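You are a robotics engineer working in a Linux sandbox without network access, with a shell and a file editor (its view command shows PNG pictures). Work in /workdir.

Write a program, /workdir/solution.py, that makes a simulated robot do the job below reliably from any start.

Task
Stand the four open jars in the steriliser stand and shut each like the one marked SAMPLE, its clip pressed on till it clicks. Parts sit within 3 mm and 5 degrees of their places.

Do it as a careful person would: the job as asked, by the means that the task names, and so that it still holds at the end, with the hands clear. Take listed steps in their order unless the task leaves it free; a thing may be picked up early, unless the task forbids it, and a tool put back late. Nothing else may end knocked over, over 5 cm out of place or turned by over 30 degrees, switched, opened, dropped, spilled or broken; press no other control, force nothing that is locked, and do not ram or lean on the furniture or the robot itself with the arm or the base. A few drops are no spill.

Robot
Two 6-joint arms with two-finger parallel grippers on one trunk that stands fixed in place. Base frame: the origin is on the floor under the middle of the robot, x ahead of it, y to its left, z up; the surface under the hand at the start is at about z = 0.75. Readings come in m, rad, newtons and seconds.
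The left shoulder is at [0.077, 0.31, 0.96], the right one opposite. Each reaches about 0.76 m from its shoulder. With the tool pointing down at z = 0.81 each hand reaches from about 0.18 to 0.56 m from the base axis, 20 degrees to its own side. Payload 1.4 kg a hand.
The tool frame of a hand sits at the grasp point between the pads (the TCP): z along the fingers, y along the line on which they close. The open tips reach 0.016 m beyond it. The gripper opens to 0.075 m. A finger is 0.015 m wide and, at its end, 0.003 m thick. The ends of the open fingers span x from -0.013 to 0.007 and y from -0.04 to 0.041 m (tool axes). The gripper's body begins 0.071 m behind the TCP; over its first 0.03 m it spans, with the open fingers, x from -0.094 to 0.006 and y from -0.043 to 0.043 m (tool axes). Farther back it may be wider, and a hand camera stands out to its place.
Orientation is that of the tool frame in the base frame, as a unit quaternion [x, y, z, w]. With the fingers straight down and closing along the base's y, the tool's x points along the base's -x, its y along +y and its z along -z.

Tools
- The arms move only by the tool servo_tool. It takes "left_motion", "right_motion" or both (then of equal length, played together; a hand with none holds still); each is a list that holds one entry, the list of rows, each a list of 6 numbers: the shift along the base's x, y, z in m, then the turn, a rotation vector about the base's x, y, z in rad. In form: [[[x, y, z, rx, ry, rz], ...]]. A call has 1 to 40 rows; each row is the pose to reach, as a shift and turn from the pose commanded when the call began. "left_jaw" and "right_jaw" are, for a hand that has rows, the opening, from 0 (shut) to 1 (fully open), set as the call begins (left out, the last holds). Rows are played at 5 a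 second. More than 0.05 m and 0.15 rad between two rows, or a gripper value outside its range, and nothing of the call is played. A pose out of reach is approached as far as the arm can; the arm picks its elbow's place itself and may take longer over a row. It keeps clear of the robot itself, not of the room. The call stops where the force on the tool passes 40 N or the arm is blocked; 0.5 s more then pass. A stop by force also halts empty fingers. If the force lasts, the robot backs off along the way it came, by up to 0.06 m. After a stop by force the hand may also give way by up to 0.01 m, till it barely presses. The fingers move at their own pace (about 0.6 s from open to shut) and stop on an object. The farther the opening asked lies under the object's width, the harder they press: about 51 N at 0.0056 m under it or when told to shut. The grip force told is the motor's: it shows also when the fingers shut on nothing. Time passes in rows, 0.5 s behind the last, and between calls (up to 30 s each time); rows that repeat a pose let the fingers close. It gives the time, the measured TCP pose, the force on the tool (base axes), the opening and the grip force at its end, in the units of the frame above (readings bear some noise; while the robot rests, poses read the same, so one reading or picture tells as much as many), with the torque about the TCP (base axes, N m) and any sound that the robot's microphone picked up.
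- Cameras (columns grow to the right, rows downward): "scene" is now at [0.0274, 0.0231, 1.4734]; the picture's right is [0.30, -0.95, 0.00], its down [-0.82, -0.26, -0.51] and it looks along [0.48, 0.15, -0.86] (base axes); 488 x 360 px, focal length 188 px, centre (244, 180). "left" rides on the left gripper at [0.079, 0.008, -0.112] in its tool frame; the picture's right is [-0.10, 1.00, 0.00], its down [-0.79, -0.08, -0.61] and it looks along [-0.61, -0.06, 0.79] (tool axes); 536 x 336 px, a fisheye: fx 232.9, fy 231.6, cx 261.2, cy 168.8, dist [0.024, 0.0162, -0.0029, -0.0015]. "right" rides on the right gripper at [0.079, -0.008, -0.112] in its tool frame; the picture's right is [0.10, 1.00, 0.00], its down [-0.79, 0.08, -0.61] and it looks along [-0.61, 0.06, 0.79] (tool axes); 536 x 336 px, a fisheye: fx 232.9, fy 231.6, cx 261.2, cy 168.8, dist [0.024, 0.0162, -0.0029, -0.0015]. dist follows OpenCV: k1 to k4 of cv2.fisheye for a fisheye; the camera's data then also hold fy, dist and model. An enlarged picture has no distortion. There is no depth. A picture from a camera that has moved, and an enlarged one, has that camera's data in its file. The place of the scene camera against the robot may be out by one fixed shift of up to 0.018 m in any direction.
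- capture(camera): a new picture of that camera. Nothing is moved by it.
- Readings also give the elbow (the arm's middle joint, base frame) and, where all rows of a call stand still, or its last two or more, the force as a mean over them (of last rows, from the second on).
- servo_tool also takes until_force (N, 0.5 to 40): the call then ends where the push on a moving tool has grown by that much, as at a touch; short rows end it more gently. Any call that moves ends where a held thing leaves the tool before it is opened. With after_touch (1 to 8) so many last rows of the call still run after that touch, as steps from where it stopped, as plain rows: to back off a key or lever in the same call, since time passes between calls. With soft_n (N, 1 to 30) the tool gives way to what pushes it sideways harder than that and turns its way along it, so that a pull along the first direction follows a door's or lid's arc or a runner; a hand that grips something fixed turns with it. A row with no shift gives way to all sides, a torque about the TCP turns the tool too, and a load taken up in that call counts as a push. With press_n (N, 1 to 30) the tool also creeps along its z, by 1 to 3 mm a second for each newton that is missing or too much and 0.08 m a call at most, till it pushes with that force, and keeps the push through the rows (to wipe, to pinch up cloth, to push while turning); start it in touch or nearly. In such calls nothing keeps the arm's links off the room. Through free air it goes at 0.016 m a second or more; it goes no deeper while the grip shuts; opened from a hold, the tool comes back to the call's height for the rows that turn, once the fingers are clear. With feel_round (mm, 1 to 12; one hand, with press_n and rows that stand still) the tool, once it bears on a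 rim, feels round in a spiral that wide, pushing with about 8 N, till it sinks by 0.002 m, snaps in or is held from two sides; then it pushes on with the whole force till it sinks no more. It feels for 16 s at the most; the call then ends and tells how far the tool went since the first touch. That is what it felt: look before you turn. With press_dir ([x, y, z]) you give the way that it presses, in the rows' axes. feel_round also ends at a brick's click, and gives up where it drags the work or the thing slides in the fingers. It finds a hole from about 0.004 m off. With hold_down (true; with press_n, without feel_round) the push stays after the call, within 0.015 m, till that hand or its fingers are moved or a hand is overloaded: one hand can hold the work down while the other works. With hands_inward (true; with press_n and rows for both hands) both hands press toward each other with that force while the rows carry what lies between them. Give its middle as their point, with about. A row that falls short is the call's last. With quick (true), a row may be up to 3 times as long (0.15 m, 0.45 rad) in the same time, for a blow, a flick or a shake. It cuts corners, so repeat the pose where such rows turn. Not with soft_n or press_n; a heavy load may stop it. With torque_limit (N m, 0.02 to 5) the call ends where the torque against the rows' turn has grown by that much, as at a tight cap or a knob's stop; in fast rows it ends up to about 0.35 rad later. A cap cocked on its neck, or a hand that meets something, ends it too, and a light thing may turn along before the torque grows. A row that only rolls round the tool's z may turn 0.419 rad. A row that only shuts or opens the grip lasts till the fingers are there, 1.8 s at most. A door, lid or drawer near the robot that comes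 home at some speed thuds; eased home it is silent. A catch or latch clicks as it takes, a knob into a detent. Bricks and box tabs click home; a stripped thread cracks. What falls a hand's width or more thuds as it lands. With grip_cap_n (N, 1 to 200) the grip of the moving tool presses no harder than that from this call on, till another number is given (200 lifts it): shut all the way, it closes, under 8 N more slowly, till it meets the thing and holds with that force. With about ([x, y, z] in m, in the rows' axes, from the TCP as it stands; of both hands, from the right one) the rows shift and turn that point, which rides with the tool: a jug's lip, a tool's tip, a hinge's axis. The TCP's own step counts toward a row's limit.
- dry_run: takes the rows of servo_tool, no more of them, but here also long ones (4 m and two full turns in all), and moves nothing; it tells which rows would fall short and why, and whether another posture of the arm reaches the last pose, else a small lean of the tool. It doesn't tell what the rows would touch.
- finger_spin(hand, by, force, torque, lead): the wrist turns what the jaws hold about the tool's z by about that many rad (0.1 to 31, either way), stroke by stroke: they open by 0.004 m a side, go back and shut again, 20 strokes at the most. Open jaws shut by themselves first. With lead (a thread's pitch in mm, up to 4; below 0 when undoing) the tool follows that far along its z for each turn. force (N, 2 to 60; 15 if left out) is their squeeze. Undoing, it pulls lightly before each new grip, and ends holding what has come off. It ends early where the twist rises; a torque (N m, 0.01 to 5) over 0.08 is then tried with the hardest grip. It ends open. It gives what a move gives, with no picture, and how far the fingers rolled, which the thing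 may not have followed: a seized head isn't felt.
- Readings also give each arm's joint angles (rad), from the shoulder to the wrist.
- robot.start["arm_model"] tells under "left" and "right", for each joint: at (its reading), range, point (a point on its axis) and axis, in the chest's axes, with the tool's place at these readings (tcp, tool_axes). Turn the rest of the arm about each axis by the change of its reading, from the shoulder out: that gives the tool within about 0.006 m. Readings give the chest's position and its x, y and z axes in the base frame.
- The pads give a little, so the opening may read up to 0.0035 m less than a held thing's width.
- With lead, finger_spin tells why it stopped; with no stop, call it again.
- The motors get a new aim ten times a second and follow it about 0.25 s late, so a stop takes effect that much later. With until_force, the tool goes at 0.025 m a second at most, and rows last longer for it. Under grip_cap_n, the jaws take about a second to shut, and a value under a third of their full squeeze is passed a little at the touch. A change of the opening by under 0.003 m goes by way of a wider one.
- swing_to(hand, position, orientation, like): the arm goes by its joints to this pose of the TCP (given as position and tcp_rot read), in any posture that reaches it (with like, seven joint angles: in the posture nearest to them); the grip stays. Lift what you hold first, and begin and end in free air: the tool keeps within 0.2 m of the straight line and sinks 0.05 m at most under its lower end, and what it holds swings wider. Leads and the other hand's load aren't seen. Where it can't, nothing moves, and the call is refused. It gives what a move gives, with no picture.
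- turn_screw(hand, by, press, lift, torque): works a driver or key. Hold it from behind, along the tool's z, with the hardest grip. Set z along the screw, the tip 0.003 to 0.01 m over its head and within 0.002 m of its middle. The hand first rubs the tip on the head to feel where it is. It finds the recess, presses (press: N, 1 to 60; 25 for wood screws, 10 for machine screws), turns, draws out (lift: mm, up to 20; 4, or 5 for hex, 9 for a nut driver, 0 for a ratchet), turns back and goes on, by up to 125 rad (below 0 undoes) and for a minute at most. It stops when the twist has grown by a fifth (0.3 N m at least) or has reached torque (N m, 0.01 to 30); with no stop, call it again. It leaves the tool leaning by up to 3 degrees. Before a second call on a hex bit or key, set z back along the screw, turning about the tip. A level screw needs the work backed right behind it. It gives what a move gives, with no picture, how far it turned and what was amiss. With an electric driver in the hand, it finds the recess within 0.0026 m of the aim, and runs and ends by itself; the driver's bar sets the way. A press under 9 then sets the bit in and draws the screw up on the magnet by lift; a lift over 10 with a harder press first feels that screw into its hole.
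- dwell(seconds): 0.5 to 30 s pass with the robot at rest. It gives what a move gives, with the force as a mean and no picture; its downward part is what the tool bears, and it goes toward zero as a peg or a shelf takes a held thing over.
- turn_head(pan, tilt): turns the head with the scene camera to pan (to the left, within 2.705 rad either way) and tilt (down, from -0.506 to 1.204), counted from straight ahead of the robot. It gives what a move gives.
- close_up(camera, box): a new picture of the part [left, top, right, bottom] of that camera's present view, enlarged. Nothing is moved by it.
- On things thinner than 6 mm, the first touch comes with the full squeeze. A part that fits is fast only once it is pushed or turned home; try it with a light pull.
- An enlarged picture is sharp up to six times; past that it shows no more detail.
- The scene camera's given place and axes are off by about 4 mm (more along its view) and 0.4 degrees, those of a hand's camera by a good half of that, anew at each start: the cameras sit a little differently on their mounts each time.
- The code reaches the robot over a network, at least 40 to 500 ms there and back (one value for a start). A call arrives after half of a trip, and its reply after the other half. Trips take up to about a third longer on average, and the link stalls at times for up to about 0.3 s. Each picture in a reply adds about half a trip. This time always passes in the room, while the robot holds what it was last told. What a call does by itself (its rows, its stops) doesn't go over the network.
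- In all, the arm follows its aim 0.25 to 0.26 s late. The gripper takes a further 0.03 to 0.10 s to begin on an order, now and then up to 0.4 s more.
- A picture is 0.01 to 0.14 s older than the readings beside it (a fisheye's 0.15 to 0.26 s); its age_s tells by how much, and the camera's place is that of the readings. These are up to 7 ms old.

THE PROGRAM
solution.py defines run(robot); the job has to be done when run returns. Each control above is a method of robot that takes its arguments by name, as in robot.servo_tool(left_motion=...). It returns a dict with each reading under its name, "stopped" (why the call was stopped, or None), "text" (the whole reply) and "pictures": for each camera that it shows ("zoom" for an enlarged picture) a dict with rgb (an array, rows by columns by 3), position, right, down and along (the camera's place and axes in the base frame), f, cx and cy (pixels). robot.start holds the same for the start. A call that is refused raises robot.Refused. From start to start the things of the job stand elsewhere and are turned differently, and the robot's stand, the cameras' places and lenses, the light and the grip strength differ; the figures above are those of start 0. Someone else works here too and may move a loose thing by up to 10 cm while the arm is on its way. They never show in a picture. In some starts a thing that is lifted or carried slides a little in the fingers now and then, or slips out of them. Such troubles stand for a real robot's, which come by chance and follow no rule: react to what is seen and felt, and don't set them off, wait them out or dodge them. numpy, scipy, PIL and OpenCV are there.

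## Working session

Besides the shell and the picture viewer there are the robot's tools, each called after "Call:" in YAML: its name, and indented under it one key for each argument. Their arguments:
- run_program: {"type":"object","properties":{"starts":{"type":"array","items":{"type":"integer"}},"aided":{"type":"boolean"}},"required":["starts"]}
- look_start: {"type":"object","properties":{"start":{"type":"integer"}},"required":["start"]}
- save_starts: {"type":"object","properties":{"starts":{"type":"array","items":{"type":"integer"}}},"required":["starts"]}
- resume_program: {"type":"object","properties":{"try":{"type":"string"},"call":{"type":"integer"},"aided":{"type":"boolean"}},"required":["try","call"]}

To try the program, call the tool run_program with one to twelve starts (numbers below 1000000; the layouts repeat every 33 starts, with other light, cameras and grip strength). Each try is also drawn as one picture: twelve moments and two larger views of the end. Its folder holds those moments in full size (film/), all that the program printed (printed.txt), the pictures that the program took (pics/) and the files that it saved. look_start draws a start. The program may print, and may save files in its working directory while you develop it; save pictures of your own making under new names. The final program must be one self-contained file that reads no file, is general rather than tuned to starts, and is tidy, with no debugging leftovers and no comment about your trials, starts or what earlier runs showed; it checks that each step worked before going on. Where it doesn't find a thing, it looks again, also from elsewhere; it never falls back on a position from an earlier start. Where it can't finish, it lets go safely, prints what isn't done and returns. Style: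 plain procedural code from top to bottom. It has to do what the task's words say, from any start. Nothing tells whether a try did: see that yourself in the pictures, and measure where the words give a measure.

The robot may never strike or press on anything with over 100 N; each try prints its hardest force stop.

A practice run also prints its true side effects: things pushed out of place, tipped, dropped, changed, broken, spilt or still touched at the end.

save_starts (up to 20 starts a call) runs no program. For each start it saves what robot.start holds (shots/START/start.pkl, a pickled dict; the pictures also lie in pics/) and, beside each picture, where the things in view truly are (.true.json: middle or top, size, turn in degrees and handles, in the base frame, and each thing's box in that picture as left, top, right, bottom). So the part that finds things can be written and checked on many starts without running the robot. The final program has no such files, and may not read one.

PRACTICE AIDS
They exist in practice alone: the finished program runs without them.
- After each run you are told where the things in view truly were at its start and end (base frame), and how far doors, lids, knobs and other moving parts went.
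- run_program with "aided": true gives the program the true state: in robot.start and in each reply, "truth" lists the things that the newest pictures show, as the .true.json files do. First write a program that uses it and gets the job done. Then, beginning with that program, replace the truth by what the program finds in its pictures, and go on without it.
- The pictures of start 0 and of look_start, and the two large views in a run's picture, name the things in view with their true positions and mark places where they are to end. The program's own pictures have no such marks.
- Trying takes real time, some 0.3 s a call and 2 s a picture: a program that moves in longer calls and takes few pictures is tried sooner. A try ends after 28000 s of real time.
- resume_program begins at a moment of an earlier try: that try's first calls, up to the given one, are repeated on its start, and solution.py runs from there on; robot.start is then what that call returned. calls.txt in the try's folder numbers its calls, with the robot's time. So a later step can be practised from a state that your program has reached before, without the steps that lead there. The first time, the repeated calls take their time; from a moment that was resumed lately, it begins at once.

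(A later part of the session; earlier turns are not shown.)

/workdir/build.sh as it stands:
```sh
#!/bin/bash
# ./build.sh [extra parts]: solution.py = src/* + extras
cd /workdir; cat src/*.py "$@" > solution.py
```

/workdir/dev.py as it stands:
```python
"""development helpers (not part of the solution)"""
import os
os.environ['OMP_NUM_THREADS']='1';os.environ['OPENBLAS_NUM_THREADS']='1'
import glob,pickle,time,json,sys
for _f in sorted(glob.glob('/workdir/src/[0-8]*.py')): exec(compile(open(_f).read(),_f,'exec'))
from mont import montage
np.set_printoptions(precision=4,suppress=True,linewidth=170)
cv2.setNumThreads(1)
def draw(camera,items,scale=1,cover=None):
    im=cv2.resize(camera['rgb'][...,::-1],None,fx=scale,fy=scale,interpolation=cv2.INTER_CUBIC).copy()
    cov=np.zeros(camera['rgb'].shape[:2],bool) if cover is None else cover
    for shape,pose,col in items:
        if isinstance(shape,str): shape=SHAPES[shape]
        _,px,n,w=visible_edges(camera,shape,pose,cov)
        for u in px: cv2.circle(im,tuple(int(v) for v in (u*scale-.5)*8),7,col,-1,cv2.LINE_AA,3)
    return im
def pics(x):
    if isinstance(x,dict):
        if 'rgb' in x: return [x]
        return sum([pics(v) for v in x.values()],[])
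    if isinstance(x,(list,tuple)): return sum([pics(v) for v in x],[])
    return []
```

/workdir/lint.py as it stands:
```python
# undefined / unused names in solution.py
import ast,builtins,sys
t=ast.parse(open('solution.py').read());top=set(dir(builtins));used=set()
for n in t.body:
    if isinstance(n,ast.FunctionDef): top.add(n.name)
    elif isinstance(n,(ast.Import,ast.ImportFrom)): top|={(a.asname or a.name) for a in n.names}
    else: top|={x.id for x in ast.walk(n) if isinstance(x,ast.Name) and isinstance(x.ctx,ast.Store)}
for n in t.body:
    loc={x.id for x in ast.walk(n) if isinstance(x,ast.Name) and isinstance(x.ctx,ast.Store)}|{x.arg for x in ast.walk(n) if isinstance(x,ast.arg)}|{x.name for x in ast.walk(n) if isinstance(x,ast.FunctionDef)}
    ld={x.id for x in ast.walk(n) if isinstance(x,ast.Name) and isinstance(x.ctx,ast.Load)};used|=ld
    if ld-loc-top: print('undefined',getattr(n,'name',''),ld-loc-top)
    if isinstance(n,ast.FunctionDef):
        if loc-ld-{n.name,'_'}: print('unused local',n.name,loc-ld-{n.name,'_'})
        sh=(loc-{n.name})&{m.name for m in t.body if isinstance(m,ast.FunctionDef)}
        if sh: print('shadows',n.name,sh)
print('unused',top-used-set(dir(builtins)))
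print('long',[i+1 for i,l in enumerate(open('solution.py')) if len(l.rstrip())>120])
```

Call:
run_program:
  starts: [181,182,183,184,185,186,187,188,189,190,191,192]
  aided: true

```text
start 181: the program ran to its end; ended at 1623 s after 757 calls; force stops 0; side effects: none; picture: runs/043_start181/film.png
truly, at the start (base frame, m): steriliser stand middle [0.436, 0.003, 0.783], turned -92.0 degrees; ratatouille jar middle [0.357, 0.208, 0.799], turned -95.0 degrees; orange rubber ring middle [0.279, 0.375, 0.777], turned 90.0 degrees; glass jar lid middle [0.221, -0.119, 0.769], turned -137.0 degrees; ratatouille jar middle [0.229, 0.172, 0.799], turned 140.0 degrees; orange rubber ring middle [0.353, 0.375, 0.777], turned 105.0 degrees; glass jar lid middle [0.228, -0.324, 0.769], turned 126.0 degrees; ratatouille jar middle [0.275, 0.038, 0.799], turned -161.0 degrees; orange rubber ring middle [0.427, 0.375, 0.777], turned 120.0 degrees; glass jar lid middle [0.376, -0.158, 0.769], turned -161.0 degrees; ratatouille jar middle [0.54, 0.209, 0.799], turned 1.0 degrees; orange rubber ring middle [0.501, 0.375, 0.777], turned 135.0 degrees; glass jar lid middle [0.569, -0.169, 0.764], turned -15.0 degrees; steel spring clip middle [0.329, -0.33, 0.783], turned -23.0 degrees; steel spring clip middle [0.455, -0.153, 0.783], turned 128.0 degrees; steel spring clip middle [0.572, -0.291, 0.771], turned 115.0 degrees
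truly, at the end (base frame, m): steriliser stand middle [0.436, 0.003, 0.783], turned -92.0 degrees; ratatouille jar middle [0.387, -0.044, 0.803], turned -95.0 degrees; orange rubber ring middle [0.389, 0.051, 0.831], turned 0.0 degrees; glass jar lid middle [0.39, 0.051, 0.84], turned 88.0 degrees; ratatouille jar middle [0.389, 0.051, 0.803], turned 141.0 degrees; orange rubber ring middle [0.486, 0.051, 0.831], turned 27.0 degrees; glass jar lid middle [0.386, -0.044, 0.84], turned 126.0 degrees; ratatouille jar middle [0.484, -0.047, 0.803], turned -161.0 degrees; orange rubber ring middle [0.387, -0.044, 0.831], turned -2.0 degrees; glass jar lid middle [0.484, -0.047, 0.84], turned -161.0 degrees; ratatouille jar middle [0.486, 0.05, 0.803], turned 3.0 degrees; orange rubber ring middle [0.483, -0.047, 0.831], turned 113.0 degrees; glass jar lid middle [0.486, 0.05, 0.84], turned -13.0 degrees; steel spring clip middle [0.387, -0.044, 0.84], turned -46.0 degrees; steel spring clip middle [0.484, -0.047, 0.84], turned 165.0 degrees; steel spring clip middle [0.389, 0.051, 0.84], turned 136.0 degrees

start 182: the program ran to its end; ended at 1349 s after 746 calls; force stops 0; side effects: none; picture: runs/043_start182/film.png
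truly, at the start (base frame, m): steriliser stand middle [0.408, 0.046, 0.783], turned -90.0 degrees; ratatouille jar middle [0.28, 0.22, 0.799], turned -65.0 degrees; orange rubber ring middle [0.276, 0.411, 0.777], turned 90.0 degrees; glass jar lid middle [0.263, -0.302, 0.769], turned 120.0 degrees; ratatouille jar middle [0.571, 0.216, 0.787], turned -25.0 degrees; orange rubber ring middle [0.35, 0.411, 0.777], turned 105.0 degrees; glass jar lid middle [0.226, -0.161, 0.769], turned 139.0 degrees; ratatouille jar middle [0.438, 0.221, 0.799], turned 40.0 degrees; orange rubber ring middle [0.424, 0.411, 0.777], turned 120.0 degrees; glass jar lid middle [0.385, -0.134, 0.769], turned -52.0 degrees; ratatouille jar middle [0.437, 0.316, 0.799], turned 105.0 degrees; orange rubber ring middle [0.498, 0.412, 0.777], turned 135.0 degrees; glass jar lid middle [0.523, -0.114, 0.769], turned 132.0 degrees; steel spring clip middle [0.567, -0.023, 0.777], turned 169.0 degrees; steel spring clip middle [0.267, -0.039, 0.783], turned -67.0 degrees; steel spring clip middle [0.561, -0.198, 0.771], turned 92.0 degrees
truly, at the end (base frame, m): steriliser stand middle [0.408, 0.046, 0.783], turned -90.0 degrees; ratatouille jar middle [0.36, -0.001, 0.803], turned -66.0 degrees; orange rubber ring middle [0.455, 0.095, 0.831], turned 6.0 degrees; glass jar lid middle [0.36, 0.0, 0.84], turned 120.0 degrees; ratatouille jar middle [0.361, 0.095, 0.803], turned -23.0 degrees; orange rubber ring middle [0.457, -0.002, 0.831], turned 27.0 degrees; glass jar lid middle [0.362, 0.095, 0.84], turned 94.0 degrees; ratatouille jar middle [0.457, -0.002, 0.803], turned 40.0 degrees; orange rubber ring middle [0.362, 0.095, 0.831], turned 2.0 degrees; glass jar lid middle [0.455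, 0.095, 0.84], turned -50.0 degrees; ratatouille jar middle [0.455, 0.095, 0.803], turned 105.0 degrees; orange rubber ring middle [0.359, -0.001, 0.831], turned 47.0 degrees; glass jar lid middle [0.457, -0.001, 0.84], turned 133.0 degrees; steel spring clip middle [0.361, 0.095, 0.84], turned 135.0 degrees; steel spring clip middle [0.455, 0.095, 0.84], turned -119.0 degrees; steel spring clip middle [0.457, -0.002, 0.84], turned 135.0 degrees

start 183: the program ran to its end; ended at 1534 s after 809 calls; force stops 0; side effects: none; picture: runs/043_start183/film.png
truly, at the start (base frame, m): steriliser stand middle [0.41, 0.11, 0.783], turned -90.0 degrees; ratatouille jar middle [0.32, 0.285, 0.799], turned -90.0 degrees; orange rubber ring middle [0.279, 0.475, 0.777], turned 90.0 degrees; glass jar lid middle [0.287, -0.233, 0.769], turned 84.0 degrees; ratatouille jar middle [0.32, 0.38, 0.799], turned -25.0 degrees; orange rubber ring middle [0.353, 0.475, 0.777], turned 105.0 degrees; glass jar lid middle [0.241, -0.107, 0.769], turned 22.0 degrees; ratatouille jar middle [0.498, 0.278, 0.799], turned 128.0 degrees; orange rubber ring middle [0.427, 0.475, 0.777], turned 120.0 degrees; glass jar lid middle [0.499, -0.104, 0.769], turned -54.0 degrees; ratatouille jar middle [0.225, 0.241, 0.799], turned -8.0 degrees; orange rubber ring middle [0.501, 0.475, 0.777], turned 135.0 degrees; glass jar lid middle [0.396, -0.057, 0.769], turned -152.0 degrees; steel spring clip middle [0.279, 0.085, 0.783], turned 91.0 degrees; steel spring clip middle [0.581, -0.201, 0.771], turned 141.0 degrees; steel spring clip middle [0.481, -0.193, 0.783], turned -12.0 degrees
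truly, at the end (base frame, m): steriliser stand middle [0.41, 0.11, 0.783], turned -90.0 degrees; ratatouille jar middle [0.458, 0.063, 0.803], turned -92.0 degrees; orange rubber ring middle [0.363, 0.157, 0.831], turned -7.0 degrees; glass jar lid middle [0.363, 0.158, 0.84], turned 85.0 degrees; ratatouille jar middle [0.459, 0.158, 0.803], turned -27.0 degrees; orange rubber ring middle [0.459, 0.158, 0.831], turned 1.0 degrees; glass jar lid middle [0.46, 0.158, 0.84], turned 22.0 degrees; ratatouille jar middle [0.364, 0.062, 0.803], turned 64.0 degrees; orange rubber ring middle [0.457, 0.063, 0.831], turned 0.0 degrees; glass jar lid middle [0.364, 0.063, 0.84], turned -53.0 degrees; ratatouille jar middle [0.363, 0.158, 0.803], turned -69.0 degrees; orange rubber ring middle [0.364, 0.062, 0.831], turned 47.0 degrees; glass jar lid middle [0.458, 0.063, 0.84], turned -152.0 degrees; steel spring clip middle [0.458, 0.063, 0.84], turned 45.0 degrees; steel spring clip middle [0.364, 0.062, 0.84], turned 136.0 degrees; steel spring clip middle [0.363, 0.158, 0.84], turned -119.0 degrees

start 184: the program ran to its end; ended at 1311 s after 734 calls; force stops 0; side effects: none; picture: runs/043_start184/film.png
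truly, at the start (base frame, m): steriliser stand middle [0.457, 0.126, 0.783], turned -90.0 degrees; ratatouille jar middle [0.383, 0.322, 0.799], turned 34.0 degrees; orange rubber ring middle [0.326, 0.491, 0.777], turned 90.0 degrees; glass jar lid middle [0.273, 0.039, 0.769], turned -60.0 degrees; ratatouille jar middle [0.269, 0.304, 0.799], turned -68.0 degrees; orange rubber ring middle [0.4, 0.491, 0.777], turned 105.0 degrees; glass jar lid middle [0.316, -0.198, 0.769], turned -73.0 degrees; ratatouille jar middle [0.487, 0.301, 0.799], turned 40.0 degrees; orange rubber ring middle [0.474, 0.491, 0.777], turned 120.0 degrees; glass jar lid middle [0.3, 0.16, 0.769], turned -13.0 degrees; ratatouille jar middle [0.487, 0.396, 0.799], turned 105.0 degrees; orange rubber ring middle [0.548, 0.491, 0.777], turned 135.0 degrees; glass jar lid middle [0.616, -0.13, 0.764], turned -168.0 degrees; steel spring clip middle [0.419, -0.242, 0.783], turned 52.0 degrees; steel spring clip middle [0.404, -0.132, 0.783], turned 53.0 degrees; steel spring clip middle [0.643, 0.25, 0.771], turned 73.0 degrees
truly, at the end (base frame, m): steriliser stand middle [0.457, 0.126, 0.783], turned -90.0 degrees; ratatouille jar middle [0.506, 0.175, 0.803], turned 33.0 degrees; orange rubber ring middle [0.409, 0.175, 0.831], turned -1.0 degrees; glass jar lid middle [0.507, 0.078, 0.84], turned -15.0 degrees; ratatouille jar middle [0.409, 0.079, 0.803], turned -70.0 degrees; orange rubber ring middle [0.409, 0.08, 0.831], turned -2.0 degrees; glass jar lid middle [0.409, 0.079, 0.84], turned -73.0 degrees; ratatouille jar middle [0.41, 0.175, 0.803], turned 41.0 degrees; orange rubber ring middle [0.506, 0.175, 0.831], turned 42.0 degrees; glass jar lid middle [0.507, 0.175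, 0.84], turned -13.0 degrees; ratatouille jar middle [0.506, 0.077, 0.803], turned 59.0 degrees; orange rubber ring middle [0.506, 0.078, 0.831], turned 60.0 degrees; glass jar lid middle [0.409, 0.175, 0.84], turned -124.0 degrees; steel spring clip middle [0.409, 0.079, 0.84], turned 135.0 degrees; steel spring clip middle [0.506, 0.077, 0.84], turned 105.0 degrees; steel spring clip middle [0.506, 0.175, 0.84], turned 90.0 degrees

start 185: the program ran to its end; ended at 1684 s after 850 calls; force stops 0; side effects: none; picture: runs/043_start185/film.png
truly, at the start (base frame, m): steriliser stand middle [0.505, 0.045, 0.783], turned -91.0 degrees; ratatouille jar middle [0.321, 0.23, 0.799], turned -103.0 degrees; orange rubber ring middle [0.381, 0.412, 0.777], turned 89.0 degrees; glass jar lid middle [0.354, -0.172, 0.769], turned -103.0 degrees; ratatouille jar middle [0.417, 0.213, 0.799], turned -4.0 degrees; orange rubber ring middle [0.455, 0.411, 0.777], turned 104.0 degrees; glass jar lid middle [0.32, -0.308, 0.769], turned -137.0 degrees; ratatouille jar middle [0.683, 0.238, 0.787], turned 114.0 degrees; orange rubber ring middle [0.529, 0.409, 0.777], turned 119.0 degrees; glass jar lid middle [0.317, 0.01, 0.769], turned -77.0 degrees; ratatouille jar middle [0.497, 0.246, 0.799], turned 84.0 degrees; orange rubber ring middle [0.603, 0.408, 0.777], turned 134.0 degrees; glass jar lid middle [0.628, -0.141, 0.769], turned -103.0 degrees; steel spring clip middle [0.519, -0.215, 0.783], turned -41.0 degrees; steel spring clip middle [0.458, -0.206, 0.783], turned 78.0 degrees; steel spring clip middle [0.693, -0.237, 0.771], turned 69.0 degrees
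truly, at the end (base frame, m): steriliser stand middle [0.506, 0.045, 0.783], turned -91.0 degrees; ratatouille jar middle [0.556, 0.092, 0.803], turned -104.0 degrees; orange rubber ring middle [0.555, 0.092, 0.831], turned 24.0 degrees; glass jar lid middle [0.455, -0.001, 0.84], turned -104.0 degrees; ratatouille jar middle [0.455, -0.001, 0.803], turned -6.0 degrees; orange rubber ring middle [0.455, -0.001, 0.831], turned 0.0 degrees; glass jar lid middle [0.458, 0.096, 0.84], turned -50.0 degrees; ratatouille jar middle [0.458, 0.095, 0.803], turned 83.0 degrees; orange rubber ring middle [0.457, 0.095, 0.831], turned 33.0 degrees; glass jar lid middle [0.556, 0.091, 0.84], turned -61.0 degrees; ratatouille jar middle [0.554, -0.004, 0.803], turned 55.0 degrees; orange rubber ring middle [0.554, -0.003, 0.831], turned 46.0 degrees; glass jar lid middle [0.554, -0.003, 0.84], turned -102.0 degrees; steel spring clip middle [0.455, -0.001, 0.84], turned -46.0 degrees; steel spring clip middle [0.556, 0.092, 0.84], turned 136.0 degrees; steel spring clip middle [0.554, -0.004, 0.84], turned 120.0 degrees

start 186: the program ran to its end; ended at 1671 s after 802 calls; force stops 0; side effects: none; picture: runs/043_start186/film.png
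truly, at the start (base frame, m): steriliser stand middle [0.337, 0.052, 0.783], turned 90.0 degrees; ratatouille jar middle [0.245, 0.217, 0.799], turned -19.0 degrees; orange rubber ring middle [0.301, 0.434, 0.777], turned 89.0 degrees; glass jar lid middle [0.545, 0.035, 0.769], turned 136.0 degrees; ratatouille jar middle [0.341, 0.338, 0.799], turned -26.0 degrees; orange rubber ring middle [0.375, 0.433, 0.777], turned 104.0 degrees; glass jar lid middle [0.231, -0.16, 0.769], turned -37.0 degrees; ratatouille jar middle [0.507, 0.219, 0.799], turned 19.0 degrees; orange rubber ring middle [0.449, 0.431, 0.777], turned 119.0 degrees; glass jar lid middle [0.369, -0.107, 0.769], turned -91.0 degrees; ratatouille jar middle [0.375, 0.231, 0.799], turned -147.0 degrees; orange rubber ring middle [0.523, 0.43, 0.777], turned 134.0 degrees; glass jar lid middle [0.343, -0.288, 0.769], turned -52.0 degrees; steel spring clip middle [0.364, -0.196, 0.783], turned 120.0 degrees; steel spring clip middle [0.508, 0.125, 0.783], turned -49.0 degrees; steel spring clip middle [0.522, -0.084, 0.783], turned -7.0 degrees
truly, at the end (base frame, m): steriliser stand middle [0.337, 0.052, 0.783], turned 90.0 degrees; ratatouille jar middle [0.291, 0.1, 0.803], turned -20.0 degrees; orange rubber ring middle [0.387, 0.1, 0.831], turned -3.0 degrees; glass jar lid middle [0.289, 0.006, 0.84], turned 133.0 degrees; ratatouille jar middle [0.386, 0.1, 0.803], turned -26.0 degrees; orange rubber ring middle [0.289, 0.005, 0.831], turned -1.0 degrees; glass jar lid middle [0.291, 0.1, 0.84], turned -97.0 degrees; ratatouille jar middle [0.386, 0.004, 0.803], turned 19.0 degrees; orange rubber ring middle [0.291, 0.1, 0.831], turned -3.0 degrees; glass jar lid middle [0.386, 0.1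, 0.84], turned -89.0 degrees; ratatouille jar middle [0.289, 0.006, 0.803], turned -146.0 degrees; orange rubber ring middle [0.385, 0.004, 0.831], turned 55.0 degrees; glass jar lid middle [0.385, 0.004, 0.84], turned 9.0 degrees; steel spring clip middle [0.386, 0.004, 0.84], turned 136.0 degrees; steel spring clip middle [0.386, 0.1, 0.84], turned -119.0 degrees; steel spring clip middle [0.289, 0.006, 0.84], turned -45.0 degrees

start 187: the program ran to its end; ended at 1520 s after 792 calls; force stops 0; side effects: none; picture: runs/043_start187/film.png
truly, at the start (base frame, m): steriliser stand middle [0.41, 0.06, 0.783], turned -90.0 degrees; ratatouille jar middle [0.243, 0.025, 0.799], turned 134.0 degrees; orange rubber ring middle [0.279, 0.425, 0.777], turned 90.0 degrees; glass jar lid middle [0.347, -0.102, 0.769], turned -54.0 degrees; ratatouille jar middle [0.32, 0.33, 0.799], turned -25.0 degrees; orange rubber ring middle [0.353, 0.425, 0.777], turned 105.0 degrees; glass jar lid middle [0.556, -0.196, 0.766], turned 0.0 degrees; ratatouille jar middle [0.321, 0.238, 0.799], turned -20.0 degrees; orange rubber ring middle [0.427, 0.425, 0.777], turned 120.0 degrees; glass jar lid middle [0.244, 0.148, 0.769], turned 53.0 degrees; ratatouille jar middle [0.531, 0.251, 0.799], turned 162.0 degrees; orange rubber ring middle [0.501, 0.425, 0.777], turned 135.0 degrees; glass jar lid middle [0.216, -0.129, 0.769], turned -100.0 degrees; steel spring clip middle [0.511, -0.107, 0.783], turned -66.0 degrees; steel spring clip middle [0.428, -0.157, 0.783], turned 70.0 degrees; steel spring clip middle [0.565, -0.027, 0.777], turned 9.0 degrees
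truly, at the end (base frame, m): steriliser stand middle [0.41, 0.06, 0.783], turned -90.0 degrees; ratatouille jar middle [0.363, 0.108, 0.803], turned 134.0 degrees; orange rubber ring middle [0.363, 0.108, 0.831], turned 0.0 degrees; glass jar lid middle [0.458, 0.014, 0.84], turned -52.0 degrees; ratatouille jar middle [0.362, 0.013, 0.803], turned -86.0 degrees; orange rubber ring middle [0.458, 0.014, 0.831], turned 30.0 degrees; glass jar lid middle [0.362, 0.013, 0.84], turned 61.0 degrees; ratatouille jar middle [0.457, 0.109, 0.803], turned -20.0 degrees; orange rubber ring middle [0.362, 0.013, 0.831], turned 0.0 degrees; glass jar lid middle [0.457, 0.109, 0.84], turned 7.0 degrees; ratatouille jar middle [0.458, 0.014, 0.803], turned 164.0 degrees; orange rubber ring middle [0.457, 0.109, 0.831], turned 107.0 degrees; glass jar lid middle [0.363, 0.109, 0.84], turned -100.0 degrees; steel spring clip middle [0.458, 0.014, 0.84], turned -46.0 degrees; steel spring clip middle [0.457, 0.109, 0.84], turned 60.0 degrees; steel spring clip middle [0.363, 0.108, 0.84], turned 61.0 degrees

start 188: the program ran to its end; ended at 2283 s after 1078 calls; force stops 0; side effects: none; picture: runs/043_start188/film.png
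truly, at the start (base frame, m): steriliser stand middle [0.409, 0.051, 0.783], turned -91.0 degrees; ratatouille jar middle [0.219, 0.176, 0.799], turned -176.0 degrees; orange rubber ring middle [0.284, 0.418, 0.777], turned 89.0 degrees; glass jar lid middle [0.247, -0.206, 0.769], turned 78.0 degrees; ratatouille jar middle [0.333, 0.222, 0.799], turned 76.0 degrees; orange rubber ring middle [0.358, 0.417, 0.777], turned 104.0 degrees; glass jar lid middle [0.434, -0.109, 0.769], turned 16.0 degrees; ratatouille jar middle [0.473, 0.254, 0.799], turned 89.0 degrees; orange rubber ring middle [0.432, 0.416, 0.777], turned 119.0 degrees; glass jar lid middle [0.282, -0.106, 0.769], turned 178.0 degrees; ratatouille jar middle [0.629, 0.229, 0.778], turned -86.0 degrees; orange rubber ring middle [0.506, 0.414, 0.777], turned 134.0 degrees; glass jar lid middle [0.405, -0.204, 0.769], turned -98.0 degrees; steel spring clip middle [0.566, -0.25, 0.763], turned 109.0 degrees; steel spring clip middle [0.526, -0.162, 0.777], turned 174.0 degrees; steel spring clip middle [0.305, -0.321, 0.783], turned 129.0 degrees
truly, at the end (base frame, m): steriliser stand middle [0.409, 0.051, 0.783], turned -91.0 degrees; ratatouille jar middle [0.36, 0.005, 0.803], turned 96.0 degrees; orange rubber ring middle [0.363, 0.102, 0.831], turned 0.0 degrees; glass jar lid middle [0.362, 0.102, 0.84], turned -146.0 degrees; ratatouille jar middle [0.458, 0.002, 0.803], turned 78.0 degrees; orange rubber ring middle [0.457, 0.002, 0.831], turned 46.0 degrees; glass jar lid middle [0.361, 0.006, 0.84], turned 91.0 degrees; ratatouille jar middle [0.458, 0.097, 0.803], turned 89.0 degrees; orange rubber ring middle [0.36, 0.006, 0.831], turned 0.0 degrees; glass jar lid middle [0.458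, 0.097, 0.84], turned 179.0 degrees; ratatouille jar middle [0.362, 0.102, 0.803], turned -111.0 degrees; orange rubber ring middle [0.458, 0.097, 0.831], turned 50.0 degrees; glass jar lid middle [0.458, 0.003, 0.84], turned -98.0 degrees; steel spring clip middle [0.362, 0.102, 0.84], turned 61.0 degrees; steel spring clip middle [0.458, 0.097, 0.84], turned 135.0 degrees; steel spring clip middle [0.458, 0.002, 0.84], turned 135.0 degrees

start 189: the program ran to its end; ended at 1499 s after 787 calls; force stops 0; side effects: none; picture: runs/043_start189/film.png
truly, at the start (base frame, m): steriliser stand middle [0.452, 0.051, 0.783], turned -90.0 degrees; ratatouille jar middle [0.335, 0.232, 0.799], turned 171.0 degrees; orange rubber ring middle [0.319, 0.415, 0.777], turned 90.0 degrees; glass jar lid middle [0.341, -0.12, 0.769], turned 109.0 degrees; ratatouille jar middle [0.361, 0.321, 0.799], turned -25.0 degrees; orange rubber ring middle [0.393, 0.416, 0.777], turned 105.0 degrees; glass jar lid middle [0.392, -0.304, 0.769], turned 145.0 degrees; ratatouille jar middle [0.517, 0.255, 0.799], turned 74.0 degrees; orange rubber ring middle [0.467, 0.416, 0.777], turned 120.0 degrees; glass jar lid middle [0.548, -0.121, 0.769], turned -69.0 degrees; ratatouille jar middle [0.645, 0.237, 0.787], turned -92.0 degrees; orange rubber ring middle [0.541, 0.417, 0.777], turned 135.0 degrees; glass jar lid middle [0.283, -0.221, 0.769], turned -102.0 degrees; steel spring clip middle [0.617, -0.284, 0.771], turned 128.0 degrees; steel spring clip middle [0.527, -0.204, 0.783], turned -32.0 degrees; steel spring clip middle [0.294, 0.012, 0.783], turned 77.0 degrees
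truly, at the end (base frame, m): steriliser stand middle [0.452, 0.051, 0.783], turned -90.0 degrees; ratatouille jar middle [0.5, 0.1, 0.803], turned 173.0 degrees; orange rubber ring middle [0.406, 0.004, 0.831], turned 18.0 degrees; glass jar lid middle [0.501, 0.1, 0.84], turned 110.0 degrees; ratatouille jar middle [0.406, 0.004, 0.803], turned -25.0 degrees; orange rubber ring middle [0.5, 0.1, 0.831], turned 40.0 degrees; glass jar lid middle [0.407, 0.004, 0.84], turned -155.0 degrees; ratatouille jar middle [0.501, 0.004, 0.803], turned 46.0 degrees; orange rubber ring middle [0.404, 0.098, 0.831], turned 78.0 degrees; glass jar lid middle [0.501, 0.004, 0.84], turned -67.0 degrees; ratatouille jar middle [0.404, 0.098, 0.803], turned -123.0 degrees; orange rubber ring middle [0.501, 0.004, 0.831], turned 42.0 degrees; glass jar lid middle [0.405, 0.099, 0.84], turned -56.0 degrees; steel spring clip middle [0.404, 0.098, 0.84], turned 136.0 degrees; steel spring clip middle [0.501, 0.004, 0.84], turned -59.0 degrees; steel spring clip middle [0.5, 0.1, 0.84], turned 91.0 degrees

start 190: the program ran to its end; ended at 1663 s after 773 calls; force stops 0; side effects: none; picture: runs/043_start190/film.png
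truly, at the start (base frame, m): steriliser stand middle [0.46, 0.21, 0.783], turned -90.0 degrees; ratatouille jar middle [0.293, 0.302, 0.799], turned 128.0 degrees; orange rubber ring middle [0.329, 0.575, 0.777], turned 90.0 degrees; glass jar lid middle [0.285, -0.017, 0.769], turned 120.0 degrees; ratatouille jar middle [0.37, 0.48, 0.799], turned -25.0 degrees; orange rubber ring middle [0.403, 0.575, 0.777], turned 105.0 degrees; glass jar lid middle [0.272, 0.172, 0.769], turned 16.0 degrees; ratatouille jar middle [0.446, 0.371, 0.799], turned 61.0 degrees; orange rubber ring middle [0.477, 0.575, 0.777], turned 120.0 degrees; glass jar lid middle [0.409, -0.137, 0.769], turned 87.0 degrees; ratatouille jar middle [0.49, 0.48, 0.799], turned 105.0 degrees; orange rubber ring middle [0.551, 0.575, 0.777], turned 135.0 degrees; glass jar lid middle [0.626, -0.005, 0.757], turned -28.0 degrees; steel spring clip middle [0.467, 0.002, 0.783], turned -7.0 degrees; steel spring clip middle [0.638, 0.094, 0.771], turned 156.0 degrees; steel spring clip middle [0.376, 0.005, 0.783], turned -157.0 degrees
truly, at the end (base frame, m): steriliser stand middle [0.46, 0.21, 0.783], turned -90.0 degrees; ratatouille jar middle [0.51, 0.259, 0.803], turned 126.0 degrees; orange rubber ring middle [0.51, 0.259, 0.831], turned -1.0 degrees; glass jar lid middle [0.51, 0.259, 0.84], turned 119.0 degrees; ratatouille jar middle [0.413, 0.259, 0.803], turned -25.0 degrees; orange rubber ring middle [0.413, 0.163, 0.831], turned 0.0 degrees; glass jar lid middle [0.51, 0.162, 0.84], turned 61.0 degrees; ratatouille jar middle [0.413, 0.163, 0.803], turned 59.0 degrees; orange rubber ring middle [0.509, 0.162, 0.831], turned 53.0 degrees; glass jar lid middle [0.413, 0.163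, 0.84], turned 88.0 degrees; ratatouille jar middle [0.51, 0.163, 0.803], turned 61.0 degrees; orange rubber ring middle [0.414, 0.258, 0.831], turned 91.0 degrees; glass jar lid middle [0.413, 0.259, 0.84], turned 2.0 degrees; steel spring clip middle [0.51, 0.259, 0.84], turned 91.0 degrees; steel spring clip middle [0.413, 0.163, 0.84], turned 75.0 degrees; steel spring clip middle [0.51, 0.163, 0.84], turned -75.0 degrees

start 191: the program ran to its end; ended at 1590 s after 842 calls; force stops 0; side effects: none; picture: runs/043_start191/film.png
truly, at the start (base frame, m): steriliser stand middle [0.516, 0.141, 0.783], turned -91.0 degrees; ratatouille jar middle [0.569, 0.315, 0.799], turned 49.0 degrees; orange rubber ring middle [0.39, 0.508, 0.777], turned 89.0 degrees; glass jar lid middle [0.4, -0.225, 0.769], turned 83.0 degrees; ratatouille jar middle [0.43, 0.412, 0.799], turned -26.0 degrees; orange rubber ring middle [0.464, 0.507, 0.777], turned 104.0 degrees; glass jar lid middle [0.334, -0.061, 0.769], turned 112.0 degrees; ratatouille jar middle [0.327, 0.337, 0.799], turned 43.0 degrees; orange rubber ring middle [0.538, 0.506, 0.777], turned 119.0 degrees; glass jar lid middle [0.327, 0.136, 0.769], turned -51.0 degrees; ratatouille jar middle [0.681, 0.256, 0.787], turned -2.0 degrees; orange rubber ring middle [0.612, 0.505, 0.777], turned 134.0 degrees; glass jar lid middle [0.457, -0.123, 0.769], turned -91.0 degrees; steel spring clip middle [0.7, 0.052, 0.771], turned 101.0 degrees; steel spring clip middle [0.489, -0.208, 0.783], turned -62.0 degrees; steel spring clip middle [0.564, -0.128, 0.783], turned -124.0 degrees
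truly, at the end (base frame, m): steriliser stand middle [0.516, 0.141, 0.783], turned -91.0 degrees; ratatouille jar middle [0.564, 0.093, 0.803], turned 49.0 degrees; orange rubber ring middle [0.567, 0.189, 0.831], turned 34.0 degrees; glass jar lid middle [0.47, 0.19, 0.84], turned 129.0 degrees; ratatouille jar middle [0.566, 0.189, 0.803], turned -26.0 degrees; orange rubber ring middle [0.468, 0.096, 0.831], turned 63.0 degrees; glass jar lid middle [0.564, 0.093, 0.84], turned 158.0 degrees; ratatouille jar middle [0.468, 0.095, 0.803], turned 42.0 degrees; orange rubber ring middle [0.563, 0.093, 0.831], turned 61.0 degrees; glass jar lid middle [0.567, 0.19, 0.84], turned -50.0 degrees; ratatouille jar middle [0.469, 0.19, 0.803], turned -3.0 degrees; orange rubber ring middle [0.469, 0.191, 0.831], turned 71.0 degrees; glass jar lid middle [0.468, 0.096, 0.84], turned -90.0 degrees; steel spring clip middle [0.469, 0.19, 0.84], turned 120.0 degrees; steel spring clip middle [0.566, 0.189, 0.84], turned -105.0 degrees; steel spring clip middle [0.564, 0.093, 0.84], turned -120.0 degrees

start 192: the program ran to its end; ended at 1630 s after 829 calls; force stops 0; side effects: none; picture: runs/043_start192/film.png
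truly, at the start (base frame, m): steriliser stand middle [0.46, 0.11, 0.783], turned -90.0 degrees; ratatouille jar middle [0.295, 0.268, 0.799], turned -1.0 degrees; orange rubber ring middle [0.329, 0.475, 0.777], turned 90.0 degrees; glass jar lid middle [0.375, -0.065, 0.769], turned 179.0 degrees; ratatouille jar middle [0.271, 0.1, 0.799], turned -82.0 degrees; orange rubber ring middle [0.403, 0.475, 0.777], turned 105.0 degrees; glass jar lid middle [0.278, -0.237, 0.769], turned 45.0 degrees; ratatouille jar middle [0.531, 0.294, 0.799], turned -168.0 degrees; orange rubber ring middle [0.477, 0.475, 0.777], turned 120.0 degrees; glass jar lid middle [0.644, -0.072, 0.757], turned 72.0 degrees; ratatouille jar middle [0.627, 0.293, 0.787], turned -32.0 degrees; orange rubber ring middle [0.551, 0.475, 0.777], turned 135.0 degrees; glass jar lid middle [0.287, -0.073, 0.769], turned 168.0 degrees; steel spring clip middle [0.381, -0.246, 0.783], turned 23.0 degrees; steel spring clip middle [0.28, 0.001, 0.777], turned -23.0 degrees; steel spring clip middle [0.613, 0.11, 0.777], turned 149.0 degrees
truly, at the end (base frame, m): steriliser stand middle [0.46, 0.11, 0.783], turned -90.0 degrees; ratatouille jar middle [0.509, 0.159, 0.803], turned -5.0 degrees; orange rubber ring middle [0.414, 0.16, 0.831], turned 0.0 degrees; glass jar lid middle [0.507, 0.063, 0.84], turned 180.0 degrees; ratatouille jar middle [0.411, 0.061, 0.803], turned -80.0 degrees; orange rubber ring middle [0.411, 0.06, 0.831], turned 2.0 degrees; glass jar lid middle [0.411, 0.061, 0.84], turned 44.0 degrees; ratatouille jar middle [0.507, 0.063, 0.803], turned -169.0 degrees; orange rubber ring middle [0.509, 0.159, 0.831], turned 31.0 degrees; glass jar lid middle [0.414, 0.16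, 0.84], turned 73.0 degrees; ratatouille jar middle [0.413, 0.159, 0.803], turned -33.0 degrees; orange rubber ring middle [0.507, 0.063, 0.831], turned 61.0 degrees; glass jar lid middle [0.51, 0.158, 0.84], turned -147.0 degrees; steel spring clip middle [0.509, 0.159, 0.84], turned 75.0 degrees; steel spring clip middle [0.507, 0.063, 0.84], turned 105.0 degrees; steel spring clip middle [0.411, 0.061, 0.84], turned 136.0 degrees
```

```bash
cd /workdir && ./build.sh && python3 lint.py; wc solution.py; python3 rep.py b 043 | tail -60
```

```text
unused local pad {'lean'}
unused {'run', '_'}
long []
 1811 11614 93379 solution.py
043_start181 t1623 [4, 4, 4, 4] loose [] | 2 Jl10 2.3|5 Rl25 NOPUT moves 17
043_start182 t1348 [4, 4, 4, 4] loose [] | 3 Jl15 SQ SQ 1.3|15 Cr35 NOTAKE moves 17
043_start183 t1534 [4, 4, 4, 4] loose [] | 0 Jl5 NOTAKE|3 Jl0 ANCH NOTAKE|16 Cr15 NOTAKE|18 Cr10 NOTAKE moves 22
043_start184 t1310 [4, 4, 4, 4] loose [] |  moves 16
043_start185 t1684 [4, 4, 4, 4] loose [] | 1 Jl20 re re re 0.6|6 Rl10 NOPUT|15 Cr15 2.5|16 Cr25 re 2.3 moves 17
043_start186 t1671 [4, 4, 4, 4] loose [] | 2 Jl0 2.4 moves 17
043_start187 t1519 [4, 4, 4, 4] loose [] | 13 Cl30 2.3|15 Cl46 NOTAKE moves 18
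043_start188 t2282 [4, 4, 4, 4] loose [] | 5 Rl10 NOPUT|14 Cr15 NOCLICK 1.2|15 Cl15 NOTAKE|17 Cr15 re re re re NOPUT|18 Cr100~ NOTAKE|22 Cl5 2.5 moves 23
043_start189 t1498 [4, 4, 4, 4] loose [] | 13 Cl15 re re 1.0 moves 16
043_start190 t1662 [4, 4, 4, 4] loose [] |  moves 17
043_start191 t1589 [4, 4, 4, 4] loose [] | 0 Cr90~ NOPUT moves 19
043_start192 t1629 [4, 4, 4, 4] loose [] | 12 Lr30 NOTAKE|16 Cr15 2.4|17 Cr25~ NOTAKE moves 20
```

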